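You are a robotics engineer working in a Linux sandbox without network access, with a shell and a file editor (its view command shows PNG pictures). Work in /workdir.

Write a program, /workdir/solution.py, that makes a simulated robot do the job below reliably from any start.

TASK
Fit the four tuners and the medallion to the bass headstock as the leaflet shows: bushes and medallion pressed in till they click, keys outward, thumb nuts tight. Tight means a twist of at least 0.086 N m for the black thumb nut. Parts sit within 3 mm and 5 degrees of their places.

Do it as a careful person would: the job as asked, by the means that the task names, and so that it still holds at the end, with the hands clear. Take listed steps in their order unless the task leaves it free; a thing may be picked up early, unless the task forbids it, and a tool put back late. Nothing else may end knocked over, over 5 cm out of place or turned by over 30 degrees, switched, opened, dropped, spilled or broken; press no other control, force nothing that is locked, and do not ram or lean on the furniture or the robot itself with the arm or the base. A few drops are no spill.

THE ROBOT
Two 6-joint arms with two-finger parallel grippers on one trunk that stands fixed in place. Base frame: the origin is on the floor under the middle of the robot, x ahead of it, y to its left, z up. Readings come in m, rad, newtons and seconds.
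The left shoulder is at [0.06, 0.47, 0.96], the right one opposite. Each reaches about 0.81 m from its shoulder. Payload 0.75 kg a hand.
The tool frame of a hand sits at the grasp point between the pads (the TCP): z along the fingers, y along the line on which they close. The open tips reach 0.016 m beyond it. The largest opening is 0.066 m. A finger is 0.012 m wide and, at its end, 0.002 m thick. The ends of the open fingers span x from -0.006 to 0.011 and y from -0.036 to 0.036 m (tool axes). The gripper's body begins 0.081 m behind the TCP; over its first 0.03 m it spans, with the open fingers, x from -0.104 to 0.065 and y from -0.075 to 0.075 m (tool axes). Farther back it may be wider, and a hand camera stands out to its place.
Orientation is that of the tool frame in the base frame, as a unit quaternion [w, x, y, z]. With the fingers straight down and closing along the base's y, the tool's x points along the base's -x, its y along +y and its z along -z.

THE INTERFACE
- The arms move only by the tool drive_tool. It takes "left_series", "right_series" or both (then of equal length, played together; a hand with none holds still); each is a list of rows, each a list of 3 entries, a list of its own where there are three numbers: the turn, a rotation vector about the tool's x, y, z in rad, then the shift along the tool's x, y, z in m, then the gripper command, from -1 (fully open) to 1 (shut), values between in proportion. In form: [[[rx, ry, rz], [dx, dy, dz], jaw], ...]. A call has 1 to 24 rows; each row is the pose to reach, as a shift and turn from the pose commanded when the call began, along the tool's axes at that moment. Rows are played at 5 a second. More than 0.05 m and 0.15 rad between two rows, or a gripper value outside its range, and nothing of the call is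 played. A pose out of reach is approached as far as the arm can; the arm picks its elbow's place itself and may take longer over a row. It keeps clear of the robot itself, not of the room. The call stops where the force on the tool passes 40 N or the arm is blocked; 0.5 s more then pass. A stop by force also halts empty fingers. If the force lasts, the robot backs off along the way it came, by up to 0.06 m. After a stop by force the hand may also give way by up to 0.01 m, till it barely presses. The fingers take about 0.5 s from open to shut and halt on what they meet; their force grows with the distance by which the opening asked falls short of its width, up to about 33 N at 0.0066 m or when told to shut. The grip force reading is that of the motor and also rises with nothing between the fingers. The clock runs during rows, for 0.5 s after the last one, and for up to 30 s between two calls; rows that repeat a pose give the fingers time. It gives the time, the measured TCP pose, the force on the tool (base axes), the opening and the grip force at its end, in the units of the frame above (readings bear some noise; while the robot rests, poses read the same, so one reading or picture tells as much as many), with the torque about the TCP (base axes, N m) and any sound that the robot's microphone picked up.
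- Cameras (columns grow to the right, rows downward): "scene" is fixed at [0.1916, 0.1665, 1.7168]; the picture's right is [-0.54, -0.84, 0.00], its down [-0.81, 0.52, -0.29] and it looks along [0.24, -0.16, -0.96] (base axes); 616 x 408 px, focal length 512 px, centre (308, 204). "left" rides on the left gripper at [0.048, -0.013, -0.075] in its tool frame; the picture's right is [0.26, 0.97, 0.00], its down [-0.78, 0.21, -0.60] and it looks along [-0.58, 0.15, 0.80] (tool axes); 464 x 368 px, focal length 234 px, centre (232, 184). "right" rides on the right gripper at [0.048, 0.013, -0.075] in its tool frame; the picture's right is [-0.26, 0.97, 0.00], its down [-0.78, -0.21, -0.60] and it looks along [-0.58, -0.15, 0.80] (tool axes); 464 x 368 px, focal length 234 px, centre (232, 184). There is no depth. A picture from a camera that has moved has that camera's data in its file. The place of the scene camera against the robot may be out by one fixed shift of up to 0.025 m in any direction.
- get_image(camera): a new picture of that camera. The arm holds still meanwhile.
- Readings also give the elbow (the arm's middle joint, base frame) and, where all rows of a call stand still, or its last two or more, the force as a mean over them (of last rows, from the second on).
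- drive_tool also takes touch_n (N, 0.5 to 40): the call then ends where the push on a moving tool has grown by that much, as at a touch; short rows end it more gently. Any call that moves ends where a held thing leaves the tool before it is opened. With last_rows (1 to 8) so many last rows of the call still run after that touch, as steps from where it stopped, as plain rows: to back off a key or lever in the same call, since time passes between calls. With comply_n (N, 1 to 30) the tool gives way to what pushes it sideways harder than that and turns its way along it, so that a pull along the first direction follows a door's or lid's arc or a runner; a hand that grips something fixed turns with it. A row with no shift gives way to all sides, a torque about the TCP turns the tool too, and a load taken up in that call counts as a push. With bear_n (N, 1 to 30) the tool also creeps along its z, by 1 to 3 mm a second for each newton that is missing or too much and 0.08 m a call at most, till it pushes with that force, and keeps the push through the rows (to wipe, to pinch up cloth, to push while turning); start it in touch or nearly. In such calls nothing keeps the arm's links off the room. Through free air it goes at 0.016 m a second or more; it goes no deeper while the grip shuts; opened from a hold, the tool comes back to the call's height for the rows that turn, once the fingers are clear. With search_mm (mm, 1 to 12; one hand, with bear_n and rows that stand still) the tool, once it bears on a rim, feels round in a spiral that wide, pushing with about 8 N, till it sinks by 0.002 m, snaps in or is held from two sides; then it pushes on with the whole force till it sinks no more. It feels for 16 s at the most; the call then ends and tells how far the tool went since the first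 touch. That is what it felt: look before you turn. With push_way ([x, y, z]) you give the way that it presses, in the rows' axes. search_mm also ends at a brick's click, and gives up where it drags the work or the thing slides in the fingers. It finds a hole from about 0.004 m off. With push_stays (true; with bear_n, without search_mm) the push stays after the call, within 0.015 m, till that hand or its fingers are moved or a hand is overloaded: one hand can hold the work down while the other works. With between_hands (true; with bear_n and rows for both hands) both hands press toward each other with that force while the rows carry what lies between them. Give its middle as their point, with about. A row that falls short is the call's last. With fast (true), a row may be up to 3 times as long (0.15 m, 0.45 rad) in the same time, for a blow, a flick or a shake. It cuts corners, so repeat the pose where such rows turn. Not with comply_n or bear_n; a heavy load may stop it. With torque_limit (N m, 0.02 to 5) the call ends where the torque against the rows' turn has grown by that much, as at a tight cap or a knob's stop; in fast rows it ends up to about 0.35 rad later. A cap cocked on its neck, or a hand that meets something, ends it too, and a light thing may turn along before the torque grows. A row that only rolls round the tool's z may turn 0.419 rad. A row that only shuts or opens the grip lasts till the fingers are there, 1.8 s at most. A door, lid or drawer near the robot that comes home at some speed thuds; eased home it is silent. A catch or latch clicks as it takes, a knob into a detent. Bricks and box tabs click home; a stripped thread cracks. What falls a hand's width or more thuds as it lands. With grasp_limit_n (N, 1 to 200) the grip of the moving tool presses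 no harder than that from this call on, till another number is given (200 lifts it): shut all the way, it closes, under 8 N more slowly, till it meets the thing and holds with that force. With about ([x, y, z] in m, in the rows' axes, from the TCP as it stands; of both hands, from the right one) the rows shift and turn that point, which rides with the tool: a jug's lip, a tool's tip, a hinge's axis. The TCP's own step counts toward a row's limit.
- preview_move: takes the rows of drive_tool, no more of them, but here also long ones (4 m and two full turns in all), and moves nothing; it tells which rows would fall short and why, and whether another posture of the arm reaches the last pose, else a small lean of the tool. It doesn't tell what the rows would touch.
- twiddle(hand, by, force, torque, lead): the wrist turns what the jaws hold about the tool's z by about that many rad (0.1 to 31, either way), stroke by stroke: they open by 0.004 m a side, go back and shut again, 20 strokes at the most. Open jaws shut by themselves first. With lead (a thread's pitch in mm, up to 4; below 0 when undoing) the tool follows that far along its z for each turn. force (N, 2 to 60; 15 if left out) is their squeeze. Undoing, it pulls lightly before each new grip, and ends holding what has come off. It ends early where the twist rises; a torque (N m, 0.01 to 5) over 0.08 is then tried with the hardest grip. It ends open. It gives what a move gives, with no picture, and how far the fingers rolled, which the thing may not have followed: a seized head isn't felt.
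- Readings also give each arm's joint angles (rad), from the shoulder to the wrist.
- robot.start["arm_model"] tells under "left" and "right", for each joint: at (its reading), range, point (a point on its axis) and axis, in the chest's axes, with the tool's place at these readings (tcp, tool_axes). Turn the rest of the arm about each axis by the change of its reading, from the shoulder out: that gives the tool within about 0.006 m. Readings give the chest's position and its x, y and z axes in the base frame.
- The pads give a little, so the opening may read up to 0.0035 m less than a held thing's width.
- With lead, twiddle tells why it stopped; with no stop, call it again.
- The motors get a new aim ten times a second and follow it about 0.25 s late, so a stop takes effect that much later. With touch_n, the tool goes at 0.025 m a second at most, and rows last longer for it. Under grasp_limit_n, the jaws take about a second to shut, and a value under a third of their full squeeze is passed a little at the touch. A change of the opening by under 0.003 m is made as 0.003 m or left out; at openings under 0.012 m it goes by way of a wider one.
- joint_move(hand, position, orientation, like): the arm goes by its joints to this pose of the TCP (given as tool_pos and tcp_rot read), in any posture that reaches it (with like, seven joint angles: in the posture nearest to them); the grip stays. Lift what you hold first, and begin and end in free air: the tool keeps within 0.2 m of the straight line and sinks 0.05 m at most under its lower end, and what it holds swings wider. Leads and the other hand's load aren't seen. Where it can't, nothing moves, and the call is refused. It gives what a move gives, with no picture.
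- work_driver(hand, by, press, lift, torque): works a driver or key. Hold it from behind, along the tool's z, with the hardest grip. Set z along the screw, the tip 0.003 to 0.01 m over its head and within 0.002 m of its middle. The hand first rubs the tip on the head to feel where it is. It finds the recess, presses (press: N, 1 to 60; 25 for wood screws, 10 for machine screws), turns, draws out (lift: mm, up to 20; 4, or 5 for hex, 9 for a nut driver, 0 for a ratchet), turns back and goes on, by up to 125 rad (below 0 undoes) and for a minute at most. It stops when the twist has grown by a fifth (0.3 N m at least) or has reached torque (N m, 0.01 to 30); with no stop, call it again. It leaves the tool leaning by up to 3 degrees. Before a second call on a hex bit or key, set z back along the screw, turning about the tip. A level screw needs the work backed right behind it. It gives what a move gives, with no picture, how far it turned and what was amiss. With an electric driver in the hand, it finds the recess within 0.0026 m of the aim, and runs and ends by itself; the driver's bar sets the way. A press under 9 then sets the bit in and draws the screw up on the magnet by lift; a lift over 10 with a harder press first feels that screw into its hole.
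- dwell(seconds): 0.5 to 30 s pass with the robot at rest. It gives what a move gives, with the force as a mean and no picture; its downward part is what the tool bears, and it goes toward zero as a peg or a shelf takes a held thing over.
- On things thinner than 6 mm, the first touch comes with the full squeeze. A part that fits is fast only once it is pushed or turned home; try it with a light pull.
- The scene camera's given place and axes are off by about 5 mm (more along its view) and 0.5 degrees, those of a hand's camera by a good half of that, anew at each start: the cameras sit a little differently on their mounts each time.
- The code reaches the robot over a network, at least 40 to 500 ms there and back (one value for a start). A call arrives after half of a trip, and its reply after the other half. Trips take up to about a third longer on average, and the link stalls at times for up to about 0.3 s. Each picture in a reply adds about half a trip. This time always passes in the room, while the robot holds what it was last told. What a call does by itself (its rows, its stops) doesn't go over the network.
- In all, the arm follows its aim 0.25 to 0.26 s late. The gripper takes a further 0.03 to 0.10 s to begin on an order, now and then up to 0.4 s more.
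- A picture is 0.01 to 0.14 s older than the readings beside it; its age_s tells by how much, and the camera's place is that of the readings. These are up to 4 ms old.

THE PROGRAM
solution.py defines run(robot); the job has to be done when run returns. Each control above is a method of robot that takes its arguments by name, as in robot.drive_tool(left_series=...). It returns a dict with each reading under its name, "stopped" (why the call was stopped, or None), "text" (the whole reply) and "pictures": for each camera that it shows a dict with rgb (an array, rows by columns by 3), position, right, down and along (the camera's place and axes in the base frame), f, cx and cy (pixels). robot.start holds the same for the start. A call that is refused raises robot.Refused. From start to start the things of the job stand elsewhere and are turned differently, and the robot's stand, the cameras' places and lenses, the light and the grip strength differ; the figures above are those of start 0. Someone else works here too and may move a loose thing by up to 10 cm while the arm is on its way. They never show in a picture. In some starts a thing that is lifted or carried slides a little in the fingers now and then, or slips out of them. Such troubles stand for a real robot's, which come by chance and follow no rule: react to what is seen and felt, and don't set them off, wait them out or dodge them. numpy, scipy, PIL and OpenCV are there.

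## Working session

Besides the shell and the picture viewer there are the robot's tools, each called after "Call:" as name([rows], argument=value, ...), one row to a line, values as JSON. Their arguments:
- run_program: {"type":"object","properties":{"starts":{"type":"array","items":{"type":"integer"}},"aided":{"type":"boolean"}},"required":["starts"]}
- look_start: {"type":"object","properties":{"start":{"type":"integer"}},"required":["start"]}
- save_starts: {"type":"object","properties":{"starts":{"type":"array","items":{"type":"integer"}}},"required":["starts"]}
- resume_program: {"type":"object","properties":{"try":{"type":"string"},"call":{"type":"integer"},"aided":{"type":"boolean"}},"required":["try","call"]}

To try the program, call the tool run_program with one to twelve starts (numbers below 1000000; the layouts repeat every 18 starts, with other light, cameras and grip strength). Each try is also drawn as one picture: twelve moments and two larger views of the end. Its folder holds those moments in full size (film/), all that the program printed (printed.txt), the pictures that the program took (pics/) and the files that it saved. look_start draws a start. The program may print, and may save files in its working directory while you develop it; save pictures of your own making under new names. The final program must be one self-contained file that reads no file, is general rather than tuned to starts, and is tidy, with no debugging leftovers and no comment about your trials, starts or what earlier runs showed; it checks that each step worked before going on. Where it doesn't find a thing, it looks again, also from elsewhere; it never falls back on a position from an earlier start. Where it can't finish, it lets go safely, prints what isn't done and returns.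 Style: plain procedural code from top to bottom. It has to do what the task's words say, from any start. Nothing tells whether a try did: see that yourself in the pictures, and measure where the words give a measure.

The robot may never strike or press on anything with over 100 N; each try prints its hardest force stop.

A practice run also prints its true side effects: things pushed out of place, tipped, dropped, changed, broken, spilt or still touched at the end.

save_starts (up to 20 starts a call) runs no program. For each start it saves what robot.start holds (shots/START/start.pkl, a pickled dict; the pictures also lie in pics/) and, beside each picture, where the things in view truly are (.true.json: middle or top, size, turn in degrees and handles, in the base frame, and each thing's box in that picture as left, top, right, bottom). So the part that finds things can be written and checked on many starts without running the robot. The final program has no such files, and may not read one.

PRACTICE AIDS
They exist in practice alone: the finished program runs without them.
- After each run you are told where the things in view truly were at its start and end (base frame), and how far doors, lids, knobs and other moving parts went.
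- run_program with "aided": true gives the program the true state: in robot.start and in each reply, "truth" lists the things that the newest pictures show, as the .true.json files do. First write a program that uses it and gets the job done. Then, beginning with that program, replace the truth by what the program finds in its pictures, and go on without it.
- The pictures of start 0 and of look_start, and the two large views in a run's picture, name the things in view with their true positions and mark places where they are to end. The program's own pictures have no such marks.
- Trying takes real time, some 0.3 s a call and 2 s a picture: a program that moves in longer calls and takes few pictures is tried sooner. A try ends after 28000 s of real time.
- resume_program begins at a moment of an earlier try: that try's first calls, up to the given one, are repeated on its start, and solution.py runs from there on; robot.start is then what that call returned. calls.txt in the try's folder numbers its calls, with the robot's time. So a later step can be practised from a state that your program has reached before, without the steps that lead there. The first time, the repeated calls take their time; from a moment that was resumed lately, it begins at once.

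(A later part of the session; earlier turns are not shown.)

```bash
cd /workdir; cat src/e_survey.py src/f_skill.py
```

```text
# ---------------------------------------------------------------- looking round

def reaching(hand, place, least=0.0, point=np.zeros(3), reach=EASY_REACH):
    """The working attitude with the least lean that brings a point of the tool to a place."""
    for lean in np.arange(least, 50 * DEG, DEG):
        axes = flipped(hand, place, lean)
        if norm(wrist_of(hand, place - axes @ point, axes)) <= reach:
            break
    return axes


def in_view(hand, distance, column=0.0):
    """The point of the tool frame that the camera shows just beyond the fingertips, at a distance."""
    offset, view = mount(hand)
    return offset + view @ [column, -0.37, 0.93] * distance


def viewpoint(hand, target, distance, lean=25 * DEG, turn=0.0, column=0.0):
    """The joint angles at which the camera shows target just beyond the fingertips."""
    point = in_view(hand, distance, column)
    for extra in np.arange(0, 40 * DEG, DEG):
        axes = flipped(hand, target, lean + extra) @ rot_z(SIDE[hand] * turn)
        place = target - axes @ point
        axes = flipped(hand, place, lean + extra) @ rot_z(SIDE[hand] * turn)
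        if norm(wrist_of(hand, target - axes @ point, axes)) <= REACH:
            break
    return inverse(hand, target - axes @ point, axes)


def look_at(hand, *view):
    call_in(hand)
    swing(hand, *forward(hand, viewpoint(hand, *view)), gap=FULL_GAP)
    return take(hand)


def look_across(hand, target, distance):
    """Takes three shots of a target between which only the first joint turns, so that they show heights truly."""
    call_in(hand)
    middle, shots = viewpoint(hand, target, distance), []
    step = np.eye(6)[0] * 0.2 * distance / norm((target - SHOULDER[hand])[:2])
    for count in (-1.3, -1, 0, 1):
        swing(hand, *forward(hand, middle + count * step), gap=FULL_GAP)
        if count >= -1:
            shots.append(take(hand))
    return shots


def look_from_side(hand, target):
    """Brings a hand's camera to where it sees the other hand's fingers from the side when they are at target."""
    lean = flipped(other_than(hand), target, np.pi / 2)[:, 2]
    axes = attitude(np.arctan2(lean[1], lean[0]) - SIDE[hand] * np.pi / 2, 62 * DEG, np.pi)
    swing(hand, target - axes @ in_view(hand, 0.19), axes, gap=FULL_GAP)


def park(hand):
    """Moves a hand up and aside, out of the other's way."""
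    place = SHOULDER[hand] + [0.34, -0.14 * SIDE[hand], 0.02]
    swing(hand, place, flipped(hand, place, 10 * DEG))


def call_in(hand):
    """Makes room for a hand."""
    if state["at work"] != hand:
        park(state["at work"])
    state["at work"] = hand


SEARCH_PLACES = np.array([(x, y, 0.99) for x in (0.48, 0.43, 0.52, 0.35) for y in (0.12, 0.17, 0.07, 0.24, 0.0, -0.08)])
HEAD_VIEWS = [(0.23, 22, 0, 0), (0.2, 40, 0, 0), (0.19, 25, 0, 0.4), (0.19, 25, 0, -0.4), (0.19, 10, 60, 0),
              (0.17, 0, 0, 0), (0.15, 28, 0, 0), (0.15, 12, 0, 0)]


def first_view(hand):
    """A shot that shows the headstock's holes, or None."""
    call_in(hand)
    for attempt, place in enumerate(SEARCH_PLACES):
        if "head" in state:
            shot = look_at(hand, spot_on(state["head"]), 0.24 - 0.02 * (attempt % 4), 27 * DEG, 0, 0.2 * np.sin(attempt))
        else:
            swing(hand, place, reaching(hand, place, 28 * DEG, reach=REACH))
            shot = take(hand)
        calibrate_mount(hand, [shot])
        if mark_holes(shot):
            return shot
    return None


def slack_in(shot):
    """How far the joints have given way in the posture of a shot of the bare headstock."""
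    rough = sweep([shot], BARE_HEAD, spot_on(state["head"]), 0.02, [turn_of(state["head"])])[0]
    seen = refine([shot], ALL_HOLES, rough, np.repeat([5 * MM, 1.5 * DEG], 3), (5, 3, 2, 2))
    pose = state["head"] @ np.linalg.inv(seen) @ pose_at(*shot_chain(shot)[:2])
    dbg('SIDE', P6(seen, state["head"]), match([shot], posed(BARE_HEAD, seen)))
    return wrap(inverse(shot["hand"], spot_on(pose), pose[:3, :3]) - shot["q"] - state["errors"][shot["hand"]][:6])


def find_headstock():
    """Finds the headstock and calibrates both arms on it."""
    shots, side_shots = [], []
    for hand in HANDS:
        own = [first_view(hand)]
        if own[0] is None:
            raise RuntimeError("the headstock is not to be seen")
        shots += own
        for distance, lean, turn, column in HEAD_VIEWS:
            adjust(shots)
            own.append(look_at(hand, spot_on(state["head"]), distance, lean * DEG, turn * DEG, column))
            if mark_holes(own[-1]):
                shots.append(own[-1])
        set_gap(hand, 22 * MM)
        calibrate_mount(hand, own[::-1] + [take(hand)])
        adjust(shots)
        look_from_side(hand, spot_on(state["head"], z=45))
        side_shots.append(take(hand))
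    state["head"] = max(state["head"], state["head"] @ pose_at(np.zeros(3), rot_z(np.pi)),
                        key=lambda pose: match(shots, posed(BARE_HEAD, pose)))
    calibrate_arms(shots)
    for shot in side_shots:
        state["side slack"][shot["hand"]] = slack_in(shot)
    dbg('CAL', P6(state["head"], pose_at([0.533, 0.063, 0.784])), np.array([np.median(abs(s['miss'])) for s in shots]), state['errors']['left'][:6] / DEG, state['errors']['right'][:6] / DEG)


def edge_directions(image):
    """How clearly each pixel lies on an edge, as a complex number at twice the angle of the edge's normal."""
    slope = (cv2.Sobel(image, -1, 1, 0) + 1j * cv2.Sobel(image, -1, 0, 1)) / 8
    return np.sum(slope**2, 2) / (np.sum(abs(slope)**2, 2) + 60)


def edges_at(shot, pixels):
    if "edges" not in shot:
        edges = edge_directions(shot["rgb"])
        shot["edges"] = np.dstack([edges.real, edges.imag])
    return sample(shot["edges"], pixels) @ [1, 1j]


def match(shots, shape):
    """How well the edges in some shots run along a placed shape, where it is in view: 1 at the best."""
    total, count = 0, 0
    for shot in shots:
        pixels, normals = outline_pixels(shot, camera(shot), shape)
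        free = sample(clear_view(shot), pixels[None], cv2.INTER_NEAREST)
        total += np.sum(free * edges_at(shot, pixels[None]) * (normals @ [1, -1j])**2).real
        count += max(free.sum(), 0.4 * len(shape))
    return total / count


def sweep(shots, shape, centre, radius, turns=(0.0,), count=1):
    """The poses near centre, and at its height, at which a shape best matches the edges in some shots."""
    pitch = max(0.5 * MM, 0.8 * norm(centre - camera(shots[0])[0]) / shots[0]["f"])
    size = norm(shape[:, 0, :2]).max()
    half = int((radius + size) / pitch) + 6
    grid = centre + np.dstack([*np.meshgrid(*[np.arange(-half, half + 1)] * 2), np.zeros((2 * half + 1,) * 2)]) * pitch
    views = []
    for shot in shots:
        pixels = project(shot, camera(shot), grid)
        free = cv2.erode(sample(clear_view(shot), pixels, cv2.INTER_NEAREST), np.ones((3, 3)))
        views.append((shot, camera(shot), edge_directions(sample(shot["rgb"], pixels, cv2.INTER_CUBIC)) * free))
    best, best_turn = np.full(grid.shape[:2], -np.inf), np.zeros(grid.shape[:2])
    for turn in turns:
        model, score = posed(shape, pose_at(centre, rot_z(turn))), 0
        for shot, eye, edges in views:
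            flat = on_level(shot, project(shot, eye, model[:, 0]), centre[2]) - centre
            cells = (flat[:, :2] / pitch).round().astype(int)
            span = abs(cells).max()
            stencil = np.zeros((2 * span + 1,) * 2, np.complex64)
            np.add.at(stencil, (cells[:, 1] + span, cells[:, 0] + span), (model[:, 1, :2] @ [1, 1j])**2)
            score += cv2.filter2D(edges.real, -1, stencil.real) + cv2.filter2D(edges.imag, -1, stencil.imag)
        best_turn[score > best] = turn
        best = np.maximum(best, score)
    best[norm(grid - centre) > radius] = -np.inf
    found = []
    while len(found) < count and best.max() > -np.inf:
        cell = np.unravel_index(best.argmax(), best.shape)
        found.append(pose_at(grid[cell], rot_z(best_turn[cell])))
        best[norm(grid - grid[cell]) < min(size, 0.02)] = -np.inf
    return found


RESTING = np.r_[3 * MM, 3 * MM, 0.03 * MM, 0.05 * DEG, 0.05 * DEG, 5 * DEG]


def refine(shots, shape, pose, doubt=RESTING, reaches=(3, 2, 1.5)):
    """Fits a thing's pose to its edges in some shots, starting from a pose that is about right."""
    change, doubt = np.zeros(6), np.array(doubt)**-2.0
    views = [(shot, camera(shot), clear_view(shot)) for shot in shots]
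    for reach in reaches:
        matrix, pull, model = np.diag(doubt), doubt * change, posed(shape, moved(pose, change))
        for shot, eye, free in views:
            found, pixels, normals = trace(shot, eye, model, reach, free)
            miss, slope = misfit(shot, eye, model[found, 0], pixels, normals)
            rows = about(spot_on(pose) + change[:3], model[found, 0], slope)
            matrix += rows.T * trust(miss) @ rows
            pull += rows.T * trust(miss) @ miss
        change -= np.linalg.solve(matrix, pull)
    return moved(pose, change)


# ---------------------------------------------------------------- finding the parts
# A round part's pose is that of the middle of its top. Heights are in mm over the headstock's face.

TOPS = {"bush": -20, "nut": -7.5, "post": 8, "medallion": -22.5, "plate": -42.2}
LENGTHS = {"bush": 13.7, "nut": 19, "post": 49, "medallion": 10.5}
SHAPES = {"bush": np.r_[ring(7.0, DARK), ring(8.3, BRIGHT)],
          "nut": np.r_[ring(2.65, DARK, count=20), ring(8.2, ANY)],
          "post": np.r_[ring(5.05, ANY, count=20), ring(10.9, BRIGHT, count=37)],
          "medallion": np.r_[ring(7.8, DARK), ring(9.4, BRIGHT)],
          "plate": PLATE}
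STUDS = HOLES + np.sign(HOLES[:, :1]) * [0, STUD_OFFSET]
SEATS = {"bush": [(*hole, 2.9) for hole in HOLES[[2, 0, 3, 1]]],
         "plate": [(*hole, 1.8) for hole in HOLES],
         "nut": [(*stud, 22) for stud in STUDS[[0, 2, 1, 3]]],
         "post": [(*hole, 11.5) for hole in HOLES[[2, 0, 3, 1]]],
         "medallion": [(*MEDALLION_HOLE, 3.8)]}
PLATE_HAND = "left"
ALL_TURNS = np.arange(-180, 180, 3) * DEG
BENCH_VIEWS = [(x, y) for y in range(-280, 300, 105) for x in (-170, -70, 30, 120) if x < 0 or y > x + 100]
FIXED = np.r_[MM, MM, 0.1 * MM, 0.01 * DEG, 0.01 * DEG, 0.2 * DEG]
AFLOAT = np.r_[3 * MM, 3 * MM, 2 * MM, 0.05 * DEG, 0.05 * DEG, 5 * DEG]
HELD = np.r_[2 * MM, 2 * MM, 1 * MM, 2 * DEG, 2 * DEG, 3 * DEG]


def level(height):
    """The z of a height over the headstock's face."""
    return state["head"][2, 3] + height * MM


def seat_pose(seat, head):
    """The pose that a part should have at a seat; a plate has its key outward."""
    return head @ pose_at(np.array(seat) * MM, rot_z(np.pi * (seat[0] < 0)))


def has_colours(kind, shot, pose):
    """Whether the rings round a pose are in view and coloured like the top of such a part."""
    points = np.array([posed(ring(radius, ANY), pose)[:, 0] for radius in (1.2, 5.5, 7.6, 10.5, 13)])
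    pixels = project(shot, camera(shot), points)
    if not sample(clear_view(shot), pixels[:2], cv2.INTER_NEAREST).all():
        return False
    colours = np.median(sample(shot["rgb"], pixels), 1) + 1
    core, face, rim, edge, ground = np.log(colours @ BRIGHT)
    blue = np.log(colours[:, 2] / colours[:, 0])
    enamelled = blue[1] > 0.2 and blue[1] > blue[0] + 0.2 and core > face
    return {"bush": rim > max(face, edge) + 0.05 and not enamelled,
            "nut": face > core + 0.35 and abs(blue[1]) < 0.35,
            "post": min(core, rim) > ground + 0.05,
            "medallion": enamelled,
            "plate": True}[kind]


def is_loose(kind, shots, pose):
    """Whether some shots show a part at a pose that is not one of its seats."""
    place = spot_on(np.linalg.inv(state["head"]) @ pose)[:2] / MM
    return (norm(np.array(SEATS[kind])[:, :2] - place).min() > 14
            and match(shots, posed(SHAPES[kind], pose)) > (0.5 if kind == "nut" and len(shots) > 1 else 0.6)
            and any(has_colours(kind, shot, pose) for shot in shots))


def find_all(kind, shot, centre, radius):
    """The loose parts of a kind that a shot shows round a place, each with how well it fits."""
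    finds = []
    for pose in sweep([shot], SHAPES[kind], centre, radius, ALL_TURNS if kind == "plate" else (0.0,), 8):
        pose = refine([shot], SHAPES[kind], pose)
        on_head = (abs(spot_on(np.linalg.inv(state["head"]) @ pose)[:2]) < [45 * MM, 95 * MM]).all()
        if is_loose(kind, [shot], pose) and not on_head:
            finds.append((match([shot], posed(SHAPES[kind], pose)), pose))
    return finds


def sight(shots, kind, pose, radius, lifts=(0,)):
    """The pose of a part near a given one, lifted by one of so many mm, that matches some shots best, and how well."""
    shape = SHAPES[kind]
    turns = turn_of(pose) + ALL_TURNS[abs(ALL_TURNS) <= radius * 40 * (kind == "plate")]
    finds = [refine(shots, shape, sweep(shots, shape, spot_on(pose) + UP * lift * MM, radius, turns)[0],
                    AFLOAT if len(shots) > 1 else RESTING) for lift in lifts]
    scores = [match(shots, posed(shape, find)) for find in finds]
    dbg('sight%d' % len(shots), P6(finds[np.argmax(scores)], pose), round(max(scores), 2))
    return finds[np.argmax(scores)], max(scores)


def survey(wanted, start):
    """Looks the bench over, from a place outward, till it has seen the wanted number of each kind of part."""
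    finds = {kind: [] for kind in wanted}
    for shift, distance in ((0, 0.22), (50, 0.2)):
        targets = [spot_on(state["head"], x + shift / 2, y + shift, -30) for x, y in BENCH_VIEWS]
        for target in sorted(targets, key=lambda target: (target[1] * start[1] < 0, norm(target - start))):
            shot = look_at(HANDS[int(target[1] < 0)], target, distance)
            middle = (camera(shot)[0] + target) / 2
            for kind in wanted:
                finds[kind] += find_all(kind, shot, np.r_[middle[:2], level(TOPS[kind])], 0.7 * distance)
                parts = state["loose"][kind] = []
                for _, pose in sorted(finds[kind], key=lambda find: -find[0]):
                    if all(norm(spot_on(pose) - spot_on(other)) > 0.015 for other in parts):
                        parts.append(pose)
            if all(len(state["loose"][kind]) >= count for kind, count in wanted.items()):
                dbg('SURVEY', {k: [P6(p, state["head"])[:2].round().astype(int).tolist() for p in state["loose"][k]] for k in wanted})
                return


def lean_for(hand, place):
    return np.arccos(-reaching(hand, place, 18 * DEG, TIP)[2, 2])


def next_part(kind, seat):
    """Picks a loose part for a seat and takes a close look at it; gives the hand for it and its pose."""
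    count = len(SEATS[kind]) - SEATS[kind].index(seat)
    start = spot_on(state["head"])
    for _ in range(5):
        if len(state["loose"][kind]) < count:
            survey({kind: count}, start)
        if len(state["loose"][kind]) < count and kind == "plate":
            seek_tucked_plate(PLATE_HAND)
        if not state["loose"][kind]:
            break
        state["loose"][kind].sort(key=lambda pose: norm(spot_on(pose) - SHOULDER["left"]))
        pose = state["loose"][kind].pop(0)
        start = spot_on(pose)
        hand = min([PLATE_HAND] if kind == "plate" else HANDS,
                   key=lambda hand: max(lean_for(hand, start), lean_for(hand, spot_on(state["head"], *seat))))
        shots = look_across(hand, spot_on(pose, 20), 0.17) if kind == "plate" else look_across(hand, start, 0.15)
        pose = sight(shots, kind, pose, 0.012, (0,) if kind == "plate" else (0, -5, -10))[0]
        if is_loose(kind, shots, pose):
            return hand, moved(pose, np.r_[UP * np.clip(level(TOPS[kind]) - pose[2, 3], -3 * MM, 3 * MM) / 2, 0, 0, 0])
        dbg('GONE', kind, start)
    raise RuntimeError(f"no loose {kind} is to be seen")


# ---------------------------------------------------------------- handling

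CRUISE = 34
GRIP_DEPTHS = {"bush": 4.9, "nut": 7, "post": 7, "medallion": 4}
PUSHES = {"bush": 6, "nut": 2.5, "post": 3, "medallion": 2.5}
RIMS = {"bush": 0, "nut": STUD_HEIGHT, "post": 2.9, "medallion": 0}
DEPTHS = {"bush": 4.3, "nut": 4.2, "post": 15, "medallion": 3.8}


def tool_pose(hand):
    return pose_at(*tool(hand))


def rise(hand, point=HEEL, pace=0.02):
    """Takes a point of the tool straight up, over all that stands about."""
    here = where(hand, point)
    if here[2] < level(CRUISE - 4):
        slide(hand, point, np.r_[here[:2], level(CRUISE)], pace=pace)


def travel(hand, point, place, axes, **options):
    """Takes a point of the tool to a place, up and over all that stands about."""
    change = inverse(hand, place - axes @ point, axes) - true_joints(hand)
    if norm((place - where(hand, point))[:2]) > 0.02 or abs(change).max() > 0.7:
        rise(hand, point)
        swing(hand, np.r_[place[:2], max(place[2], level(CRUISE))] - axes @ point, axes, **options)
    slide(hand, point, place, axes, 0.016, **options)


def feel_down(hand, point, place, depth, patience, force=1.5, turn=lambda: 0.0):
    """Pecks round a place with a point of the tool till it sinks below it by depth; gives how far it sank."""
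    lowest, misses, axes = -np.inf, 0, tool(hand)[1]
    miss = place - where(hand, point)
    while miss[2] < depth and norm(rotvec(tool(hand)[1] @ axes.T)[:2]) < 5 * DEG:
        if miss[2] > lowest + 0.7 * MM:
            lowest, misses = miss[2], max(misses - 1, 0) * (miss[2] > -MM)
            step, push = -2.5 * MM * UP, 0
        elif misses < patience:
            misses += 1
            radius = 0.35 * MM * np.sqrt(max(misses - 3, 0)) * (miss[2] < 3.6 * MM)
            step, push = rot_z(2.4 * misses)[:, 0] * radius - 0.7 * MM * UP, min(0.7 + misses, force)
        else:
            break
        nudge(hand, point, miss * [1, 1, 0] + step, turn(), push=push)
        miss = place - where(hand, point)
        show('peck', hand, point, place)
    if norm(rotvec(tool(hand)[1] @ axes.T)[:2]) > 3 * DEG: dbg('NOTE tilted', rotvec(tool(hand)[1] @ axes.T) / DEG)
    return miss[2]


def shut(hand):
    state["taken at"] = where(hand, TIP), tool(hand)[1]
    set_gap(hand, 0, grasp_limit_n=200)


def is_holding(hand):
    return state["gap"][hand] == 0 and reading(hand, "finger_gap") > 2 * MM


def check_hold(hand, shot, kind, held):
    """Measures how a thing sits in the fingers."""
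    if not is_holding(hand):
        raise RuntimeError(f"the {kind} is not in the fingers")
    pose = refine([shot], SHAPES[kind], tool_pose(hand) @ held, HELD if kind == "plate" else RESTING, (8, 5, 3, 2, 1.5))
    dbg('hold', P6(pose, tool_pose(hand) @ held), round(match([shot], posed(SHAPES[kind], pose)), 2), 'tilt', round(tilt_of(pose) / DEG, 1), 'gap', shot['gap'], truth(kind, spot_on(pose)))
    return np.linalg.inv(tool_pose(hand)) @ pose


def grasp_round(hand, kind, pose, seat):
    """Takes a round part by its sides and draws it straight up; gives its pose in the tool frame."""
    lean = max(lean_for(hand, spot_on(pose)), lean_for(hand, spot_on(state["head"], *seat) + UP * 5 * MM))
    axes = flipped(hand, spot_on(pose), lean)
    dbg('FETCH', kind, hand, 'lean', round(lean / DEG))
    travel(hand, TIP, spot_on(pose, z=12), axes, gap=0.034)
    pose, score = sight([take(hand)], kind, pose, 0.007)
    if score < 0.45:
        raise RuntimeError(f"the {kind} has been moved")
    goal = spot_on(pose, z=-GRIP_DEPTHS[kind])
    slide(hand, TIP, goal, axes, 0.008)
    settle(hand, TIP, goal, 0.6 * MM, 0.7 * MM)
    show('at', hand, TIP, goal)
    shut(hand)
    held = check_hold(hand, take(hand), kind, np.linalg.inv(tool_pose(hand)) @ pose)
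    rise(hand, spot_on(held, z=-LENGTHS[kind]), 0.008)
    show('held', hand, TIP, goal)
    return held


def hover(hand, kind, held, place):
    """Brings a held round part upright, with its foot just over a place."""
    travel(hand, spot_on(held, z=-LENGTHS[kind]), place + UP * 4 * MM, flipped(hand, place, np.arccos(-held[2, 2])))


def take_anew(hand, kind, held, seat):
    """Stands a part that may have swung between the pads on the headstock's face and takes it again."""
    middle = spot_on(state["head"])
    hover(hand, kind, held, middle)
    feel_down(hand, spot_on(held, z=-LENGTHS[kind]), middle, 0, 2)
    set_gap(hand, 0.028)
    rise(hand)
    return grasp_round(hand, kind, pose_at(middle + UP * LENGTHS[kind] * MM), seat)


def head_in(shot, seat):
    """The headstock's pose as a shot shows it, by its holes and parts other than those at a seat."""
    head, marks = state["head"], np.concatenate([shape for place, shape in state["marks"].items() if place != seat[:2]])
    pose = refine([shot], marks, sweep([shot], marks, spot_on(head), 3 * MM, [turn_of(head)])[0], FIXED)
    dbg('head', P6(pose, head), round(match([shot], posed(marks, pose)), 2))
    return pose if match([shot], posed(marks, pose)) > 0.3 else head


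def insert(hand, kind, held, seat):
    """Lowers a held round part past the rim of its seat, and lets go."""
    place, depth = spot_on(state["head"], *seat[:2], RIMS[kind]), DEPTHS[kind] * MM
    for attempt, share in enumerate((0.85, 0.8, 0.8, 0.75, 0.7, 0.7, 0.6, 0.6, 0.5)):
        try:
            if kind == "post":
                hover(hand, kind, held, place)
                held = check_swing(hand, check_hold(hand, take(hand), kind, held), 0 if attempt else 3.5 * DEG)
            elif kind == "bush" and attempt:
                held = take_anew(hand, kind, held, seat)
            hover(hand, kind, held, place)
            shot = take(hand)
            held, place = check_hold(hand, shot, kind, held), spot_on(head_in(shot, seat), *seat[:2], RIMS[kind])
            if kind == "post":
                sunk = lower_post(hand, held, place, attempt)
            else:
                sunk = feel_down(hand, spot_on(held, z=-LENGTHS[kind]), place, depth, 10 + 3 * attempt, PUSHES[kind])
            askew = norm((where(hand, spot_on(check_hold(hand, take(hand), kind, held))) - place)[:2])
            dbg('askew %.1f' % (askew / MM))
            if sunk > share * depth and (kind != "bush" or askew < 1.3 * MM / share):
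                set_gap(hand, shot["gap"] + 8 * MM)
                return rise(hand)
        except RuntimeError:
            dbg('MISHAP in insert')
            if not is_holding(hand):
                raise
    raise RuntimeError(f"the {kind} does not go in")


def put_round(kind, seat):
    hand, pose = next_part(kind, seat)
    insert(hand, kind, grasp_round(hand, kind, pose, seat), seat)
```

```bash
cd /workdir; cat src/g_bush.py src/h_plate.py src/i_nut.py src/j_post.py
```

```text
# ---------------------------------------------------------------- pressing

RIM_GAP = 12.4 * MM


def land_on(hand, top, within):
    """Sets the fingertips lightly on a top; tells whether within a distance of it, on the line on which they close."""
    for _ in range(4):
        settle(hand, SOLE, top + UP * 2.2 * MM, within * 0.8, 0.8 * MM)
        feel_down(hand, SOLE, top, 4 * MM, 2)
        show('over', hand, SOLE, top)
        if norm((where(hand, SOLE) - top) * [1, 1, 0] @ tool(hand)[1] * [0.45, 1, 0.45]) < within:
            return True
        slide(hand, SOLE, where(hand, SOLE) + UP * 3 * MM)
    return False


def bear_down(hand, forces, leeway):
    """Pushes harder and harder, till a click or till the fingers give way by more than leeway, and lifts off.

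    Gives how far the fingers have skidded along the line on which they close.
    """
    clicks, q, start, axes = state["clicks"], true_joints(hand), where(hand, SOLE), tool(hand)[1]
    for force in forces:
        stopped = play(hand, [steer(hand, q, np.eye(6)[1], -UP * force)] * 2)
        slip = where(hand, SOLE) - start
        show('press %d' % force, hand, SOLE, start)
        if stopped or state["clicks"] > clicks or max(-slip[2] - 0.035 * MM * force, abs(slip @ axes[:, 1])) > leeway:
            break
    peek(hand, 'bush', start)
    play(hand, [steer(hand, q)] + [steer(hand, inverse(hand, start + UP * 5 * MM - axes @ SOLE, axes))] * 2)
    return slip @ axes[:, 1]


def press_top(hand, top, forces):
    """Presses on a solid top with shut fingers."""
    travel(hand, SOLE, top + UP * 5 * MM, flipped(hand, top, lean_for(hand, top)), gap=0)
    if land_on(hand, top, 0.9 * MM):
        bear_down(hand, forces, 3 * MM)
    rise(hand)


def press_rim(hand, top, leeway):
    """Presses on a bush's rim with a finger either side. It cocks unless they are well centred; then they start afresh."""
    clicks, aside, axes = state["clicks"], 0.0, flipped(hand, top, lean_for(hand, top))
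    travel(hand, SOLE, top + UP * 5 * MM, axes, gap=RIM_GAP)
    for _ in range(3):
        rim, score = sight([take(hand)], "bush", pose_at(top), 2 * MM)
        if state["clicks"] > clicks or score < 0.4:
            break
        if land_on(hand, spot_on(rim) + axes[:, 1] * aside, 0.45 * MM):
            aside -= 0.4 * MM * np.sign(bear_down(hand, range(5, 27, 3), leeway))
    rise(hand)


def press_home(kind, seat, attempt):
    hand = state["at work"]
    top = spot_on(head_in(look_at(hand, spot_on(state["head"], *seat), 0.135), seat), *seat) + UP * MM
    if kind == "bush":
        press_rim(hand, top, (0.45 + 0.1 * attempt) * MM)
    else:
        press_top(hand, top, range(5, 30, 3))
    peek(hand, kind, top)


# ---------------------------------------------------------------- the plates

EYE = (0, STUD_OFFSET, -1.8)
STUD_TOP = (0, STUD_OFFSET, STUD_HEIGHT - 1.8)


def plate_grip(along, heading, lean, side=0.0):
    """The tool's pose on a plate, with the fingertips either side of the worm or its shaft."""
    tip_over = rot([side, 0, 0])
    axes = tip_over @ attitude(heading, lean, np.pi)
    return pose_at((WORM + tip_over @ [along - 2 * np.cos(heading), 0, -4.5]) * MM - axes @ HEEL, axes)


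def strain(hand, pose):
    """How near a pose of the tool comes to the arm's limits: over 0 it is too near."""
    q = inverse(hand, spot_on(pose), pose[:3, :3])
    stretch = norm(wrist_of(hand, spot_on(pose), pose[:3, :3]))
    return max((stretch - 0.58) * 6, abs(q[5]) - 2.8, abs(q[3]) - 2.2, 0.3 - q[4], q[4] - 1.95)


def grasp_plate(hand, pose, grip):
    """Takes hold of a plate and raises it a little; gives its pose in the tool frame."""
    goal = pose @ grip
    travel(hand, HEEL, spot_on(goal, *HEEL / MM) + UP * 0.022, goal[:3, :3], gap=0.02)
    pose, score = sight([take(hand)], "plate", pose, 0.008)
    if score < 0.4:
        raise RuntimeError("the plate has been moved")
    goal = pose @ grip
    slide(hand, HEEL, spot_on(goal, *HEEL / MM) + UP * MM, goal[:3, :3], 0.008)
    settle(hand, HEEL, spot_on(goal, *HEEL / MM), 1 * MM, 0.6 * MM)
    show('at', hand, HEEL, spot_on(goal, *HEEL / MM))
    shut(hand)
    held = np.linalg.inv(tool_pose(hand)) @ pose
    slide(hand, HEEL, where(hand, HEEL) + UP * 0.007)
    return check_hold(hand, take(hand), "plate", held)


def beside_head(place):
    """How far a place lies outside the headstock's outline, and the way out from there."""
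    outline = posed(HEAD_OUTLINE, state["head"])
    point, inward = outline[norm((outline[:, 0] - place)[:, :2]).argmin(), :2]
    return (point - place) @ inward, -inward


def is_tucked(pose):
    """Whether the headstock overhangs a plate or leaves the fingers no room at its shaft."""
    return min(beside_head(spot_on(pose, *point))[0] for point in ((0, 10), (26, 14), (26, -47))) < 2 * MM


def pull_out(hand, pose):
    """Draws a plate out from under the headstock by its key."""
    key = spot_on(pose, *KEY_MIDDLE[:2], 2.5)
    room, outward = beside_head(key)
    key -= outward * min(room + 5 * MM, 0)
    axes = attitude(np.arctan2(-outward[1], -outward[0]), 33 * DEG, np.pi)
    pull = (outward + pose[:3, 0]) * 0.03
    dbg('NOTE pull', P6(pose, state["head"]), room, pull)
    travel(hand, HEEL, key - axes[:, 2] * 0.05, axes, gap=0.048)
    slide(hand, HEEL, key + UP * MM, axes, 0.008)
    settle(hand, HEEL, key, 1.5 * MM, 0.7 * MM)
    if set_gap(hand, 0, grasp_limit_n=12) > 0.02:
        slide(hand, HEEL, key + pull + UP * MM, axes, 0.008)
        pose = moved(pose, np.r_[pull, 0, 0, 0])
    set_gap(hand, 0.048)
    rise(hand)
    state["loose"]["plate"].append(pose)


def seek_tucked_plate(hand):
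    """Looks under the headstock's edge for a plate's key, and draws that plate out."""
    finds = []
    for x, y in ((-55, -10), (-55, 55), (-30, 95), (25, 95)):
        target = spot_on(state["head"], x, y, TOPS["plate"] + KEY_MIDDLE[2])
        shot = look_at(hand, target, 0.19, 45 * DEG)
        for key in sweep([shot], KEY, target, 0.05, ALL_TURNS, 3):
            key = refine([shot], KEY, key)
            pose = key @ pose_at(-KEY_MIDDLE * MM)
            dbg('key', P6(key, state["head"]), round(match([shot], posed(KEY, key)), 2), is_tucked(pose))
            if is_tucked(pose):
                finds.append((match([shot], posed(KEY, key)), pose))
    score, pose = max(finds, key=lambda find: find[0], default=(0, None))
    if score > 0.66:
        pull_out(hand, pose)


def restage(hand, pose, final_grip):
    """Lays a plate down where one has lain, turned so that it can be taken with final_grip."""
    grips = [(lean * 3 + abs(side) * 6, plate_grip(26, heading, lean, side)) for heading in (0, np.pi)
             for lean in np.arange(0, 41, 10) * DEG for side in np.arange(-16, 17, 8) * DEG]
    plans = []
    for spot in state["free spots"]:
        room = min([norm(spot - spot_on(other, 20)) - 0.09 for other in state["loose"]["plate"]]
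                   + [norm((spot - spot_on(state["head"]))[:2]) - 0.15, 0])
        for turn in np.arange(0, 360, 10) * DEG:
            stage = pose_at(spot - rot_z(turn) @ [0.02, 0, 0], rot_z(turn))
            for awkwardness, grip in grips * bool(strain(hand, stage @ final_grip) < 0.3):
                worst = max(strain(hand, pose @ grip), strain(hand, stage @ grip), strain(hand, stage @ final_grip))
                rolls = [inverse(hand, spot_on(goal), goal[:3, :3])[5] for goal in (pose @ grip, stage @ grip)]
                plans.append((max(worst, -0.1) * 20 + abs(rolls[0] - rolls[1]) * 0.3 + awkwardness - room * 200, grip, stage))
    _, grip, stage = min(plans, key=lambda plan: plan[0])
    dbg('restage', round(_, 2), P6(stage, state["head"]))
    held = grasp_plate(hand, pose, grip)
    if norm(spot_on(np.linalg.inv(state["head"]) @ pose)[:2]) < 0.13:
        slide(hand, HEEL, where(hand, HEEL) + pose[:3, 0] * 0.025)
    goal = stage @ np.linalg.inv(held)
    travel(hand, spot_on(held), spot_on(stage) + UP * 3 * MM, goal[:3, :3])
    feel_down(hand, spot_on(held), spot_on(stage), -1 * MM, 2)
    set_gap(hand, 0.02)
    slide(hand, HEEL, where(hand, HEEL) + UP * 0.025)
    return stage


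def final_plate_grip(hand, seat):
    sense = np.sign(seat[0])
    grips = [plate_grip(0, np.pi * (sense < 0), lean * DEG, -sense * max(lean - 30, 0) * DEG) for lean in range(18, 42)]
    return next((grip for grip in grips if strain(hand, seat_pose(seat, state["head"]) @ grip) < -0.02), grips[-1])


def lay_plate(hand, seat, held):
    """Threads a held plate onto its stud, lowers it round its bush and lets go."""
    goal = seat_pose(seat, state["head"])
    for attempt in range(6):
        travel(hand, spot_on(held, *EYE), spot_on(goal, *STUD_TOP) + UP * (3 if attempt else 6) * MM,
               (goal @ np.linalg.inv(held))[:3, :3])
        shot = take(hand)
        held, goal = check_hold(hand, shot, "plate", held), seat_pose(seat, head_in(shot, seat))
        if attempt and feel_down(hand, spot_on(held, *EYE), spot_on(goal, *STUD_TOP), 3.5 * MM, 20) > 2.5 * MM:
            break
    else:
        raise RuntimeError("the plate does not go onto its stud")
    held = check_hold(hand, take(hand), "plate", held)
    feel_down(hand, spot_on(held, z=-1.8), spot_on(goal, z=2), 3 * MM, 7,
              turn=lambda: wrap(turn_of(goal) - turn_of(tool_pose(hand) @ held)))
    peek(hand, 'plate', spot_on(goal, 23))
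    set_gap(hand, 0.015)
    rise(hand)


def put_plate(kind, seat):
    hand, pose = next_part(kind, seat)
    if is_tucked(pose):
        pull_out(hand, pose)
        return
    grip = final_plate_grip(hand, seat)
    state["free spots"].append(spot_on(pose, 20))
    dbg('FETCH plate', P6(pose, state["head"]), round(strain(hand, pose @ grip), 2))
    if strain(hand, pose @ grip) > 0 or norm((spot_on(pose) - spot_on(state["head"]))[:2]) < 0.115:
        pose = restage(hand, pose, grip)
    lay_plate(hand, seat, grasp_plate(hand, pose, grip))


# ---------------------------------------------------------------- the thumb nuts

ROLL_LIMIT = 2.75
ROLL_STIFFNESS = 8.0
THREAD = 37.0
TWIST = 0.21


def stroke(hand, angle):
    """Rolls the hand about the line from the wrist to the pads; tells whether the twist stopped it."""
    centre, axes = where(hand, PAD), tool(hand)[1]
    line_of_roll = (PAD + UP * HAND_LENGTH) / norm(PAD + UP * HAND_LENGTH)
    frames = [axes @ rot(line_of_roll * part) for part in np.linspace(0, angle, int(angle / 0.135) + 2)]
    aims = [steer(hand, inverse(hand, centre - frame @ PAD, frame), 0, -2 * UP) for frame in frames]
    return "torque" in str(play(hand, aims, torque_limit=0.025 + 0.12 * np.arccos(-axes[2, 2])))


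def regrip(hand, place, roll, squeeze, heading=0.0):
    """Opens the fingers, rolls the hand and shuts them again on the nut, as upright as the reach allows."""
    set_gap(hand, 0.034)
    play(hand, [np.r_[aim(hand)[:5], roll]])
    lean = np.arccos(-reaching(hand, place, 8 * DEG, PAD, 0.585)[2, 2])
    slide(hand, PAD, place, attitude(bearing(hand, place) + heading, lean, roll))
    settle(hand, PAD, place, 0.7 * MM, 1 * MM)
    if set_gap(hand, 0, grasp_limit_n=squeeze) < 12 * MM:
        raise RuntimeError("the nut is not on its stud")
    show('regrip lean %.0f' % (lean / DEG), hand, PAD, place)


def is_tight(hand, place):
    """Twists a nut about its own axis in small steps; tells whether it stands firm against that."""
    regrip(hand, place, 0.0, 200, 0.3)
    centre, axes = where(hand, PAD), tool(hand)[1]
    twist, firm = 0.0, 0
    for _ in range(30):
        turned = rotvec(axes @ tool(hand)[1].T)[2]
        frame = rot_z(-turned - TWIST / ROLL_STIFFNESS * (1.2 if twist > 0.85 * TWIST else 1.5)) @ axes
        q = inverse(hand, centre - frame @ PAD, frame)
        if turned > 0.6 or play(hand, [steer(hand, q, (q - true_joints(hand)) * np.eye(6)[0])] * 2):
            return False
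        twist = (q[5] - true_joints(hand)[5]) * ROLL_STIFFNESS
        dbg('twist %.2f %.2f %.3f' % (twist, -reading(hand, 'ft_torque')[2], turned))
        firm += twist > 0.75 * TWIST
        if firm == 5:
            return True
    return False


def screw_down(seat):
    """Turns a nut down to its seat, stroke by stroke; tells whether it has got tight.

    The first strokes start with both pads level, so that the nut meets its thread straight.
    """
    top = spot_on(state["head"], *seat)
    hand = min(HANDS, key=lambda hand: norm(top - SHOULDER[hand]))
    top = spot_on(head_in(look_at(hand, top, 0.135), seat), *seat)
    travel(hand, PAD, top + UP * 3 * MM, flipped(hand, top, lean_for(hand, top)), gap=0.034)
    turned = 0.0
    for count in range(22):
        half = np.clip((THREAD - turned) / 2, 0.6, ROLL_LIMIT)
        first, last = (-0.25, 0.3) if count < 2 else (-0.25, half) if count == 2 else (-half, half)
        place = top - UP * (0.7 + 4.8 * min(turned / THREAD, 1)) * MM
        regrip(hand, place, first, 14)
        stopped = stroke(hand, last - first)
        turned += true_joints(hand)[5] - first
        show('turned %.1f' % turned, hand, PAD, place)
        peek(hand, 'nut', place)
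        if (turned > THREAD - 0.3 or stopped and turned > THREAD / 2) and is_tight(hand, place):
            set_gap(hand, 0.034)
            peek(hand, 'nut', place)
            rise(hand)
            return True
    return False




# ---------------------------------------------------------------- the string posts

DABS = [[(0, 0), (-1.5, 0)], [(-0.5, 0), (-2, 0), (1, 0)], [(-0.5, 0.8), (-0.5, -0.8)], [(-0.5, -0.8), (-1.5, 0.8)]]


def post_profile(ray, outward):
    """The outline of an upright post, seen along a ray, as far as the fingers leave it free."""
    ahead = ray * [1, 1, 0] / norm(ray[:2])
    across = np.cross(ahead, UP) * np.sign(np.cross(ahead, UP) @ outward)
    edges = [(1, 10.8, z) for z in range(9)] + [(side, 6.6, z) for side in (1, -1) for z in np.r_[18:33, 43:49:0.5]]
    sides = [[(side * radius * across - z * UP) * MM, side * across, UP, ANY] for side, radius, z in edges]
    foot, gear = ring(6.3, ANY, z=-49), ring(10.8, ANY)
    return np.r_[sides, foot[foot[:, 1] @ ahead < 0], gear[(gear[:, 1] @ ahead > 0) & (gear[:, 1] @ across > 0)]]


def check_swing(hand, held, leeway):
    """Gives a post's pose in the tool frame, anew if the other hand's camera shows it swung by more than leeway."""
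    other, top = other_than(hand), where(hand, spot_on(held))
    outward = rot_z(np.arctan2(*tool(hand)[1][1::-1, 2]))[:, 0]
    guesses = np.mgrid[-4:4.1:0.4, -3:3.1:1.5, -25:25:0.4].reshape(3, -1).T
    shifts = guesses[:, :2] @ [outward, UP] * MM
    turns = Rotation.from_rotvec(guesses[:, 2:] * np.cross(outward, UP) * DEG).as_matrix()
    scores = 0
    try:
        look_from_side(other, top - UP * 0.02)
        for height in (26, 17, 8):
            slide(hand, spot_on(held), top + UP * height * MM)
            shot, here = {**take(other), "slack": state["side slack"][other]}, where(hand, spot_on(held))
            shape = post_profile(here - camera(shot)[0], outward)
            pixels, onward = (project(shot, camera(shot), here + shifts[:, None] + points @ turns.transpose(0, 2, 1))
                              for points in (shape[:, 0], shape[:, 0] + shape[:, 2] * 1e-4))
            scores -= np.mean(edges_at(shot, pixels) * np.exp(-2j * np.angle((onward - pixels) @ [1, 1j])), 1).real
            LOG[-1]['post'] = (here, outward)
    finally:
        park(other)
    dbg('swing', guesses[scores.argmax()], round(scores.max() / 3, 2), truth('post', here))
    seen = pose_at(spot_on(held), tool(hand)[1].T @ turns[scores.argmax()])
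    return seen if norm(seen[:3, 2] - held[:3, 2]) > leeway else held


def lower_post(hand, held, place, attempt):
    """Dabs a post's foot on a few spots till it drops into its bush, and lowers it there; gives how far it sank."""
    foot, axes = spot_on(held, z=-LENGTHS["post"]), flipped(hand, place, np.arccos(-held[2, 2]))
    for x, y in DABS[attempt % len(DABS)]:
        spot = place + flipped(hand, place, 0) @ [x, y, 0] * MM
        slide(hand, foot, spot + UP * 4 * MM, axes)
        settle(hand, foot, spot + UP * 2.5 * MM, 0.5 * MM, 1.2 * MM, 3)
        dbg('dab', x, y)
        if feel_down(hand, foot, spot, 5 * MM, 3) > 3.5 * MM:
            return feel_down(hand, foot, np.r_[where(hand, foot)[:2], place[2]], DEPTHS["post"] * MM, 8, PUSHES["post"])
        nudge(hand, foot, UP * 4 * MM)
        peek(hand, 'post', spot)
    return 0.0
```

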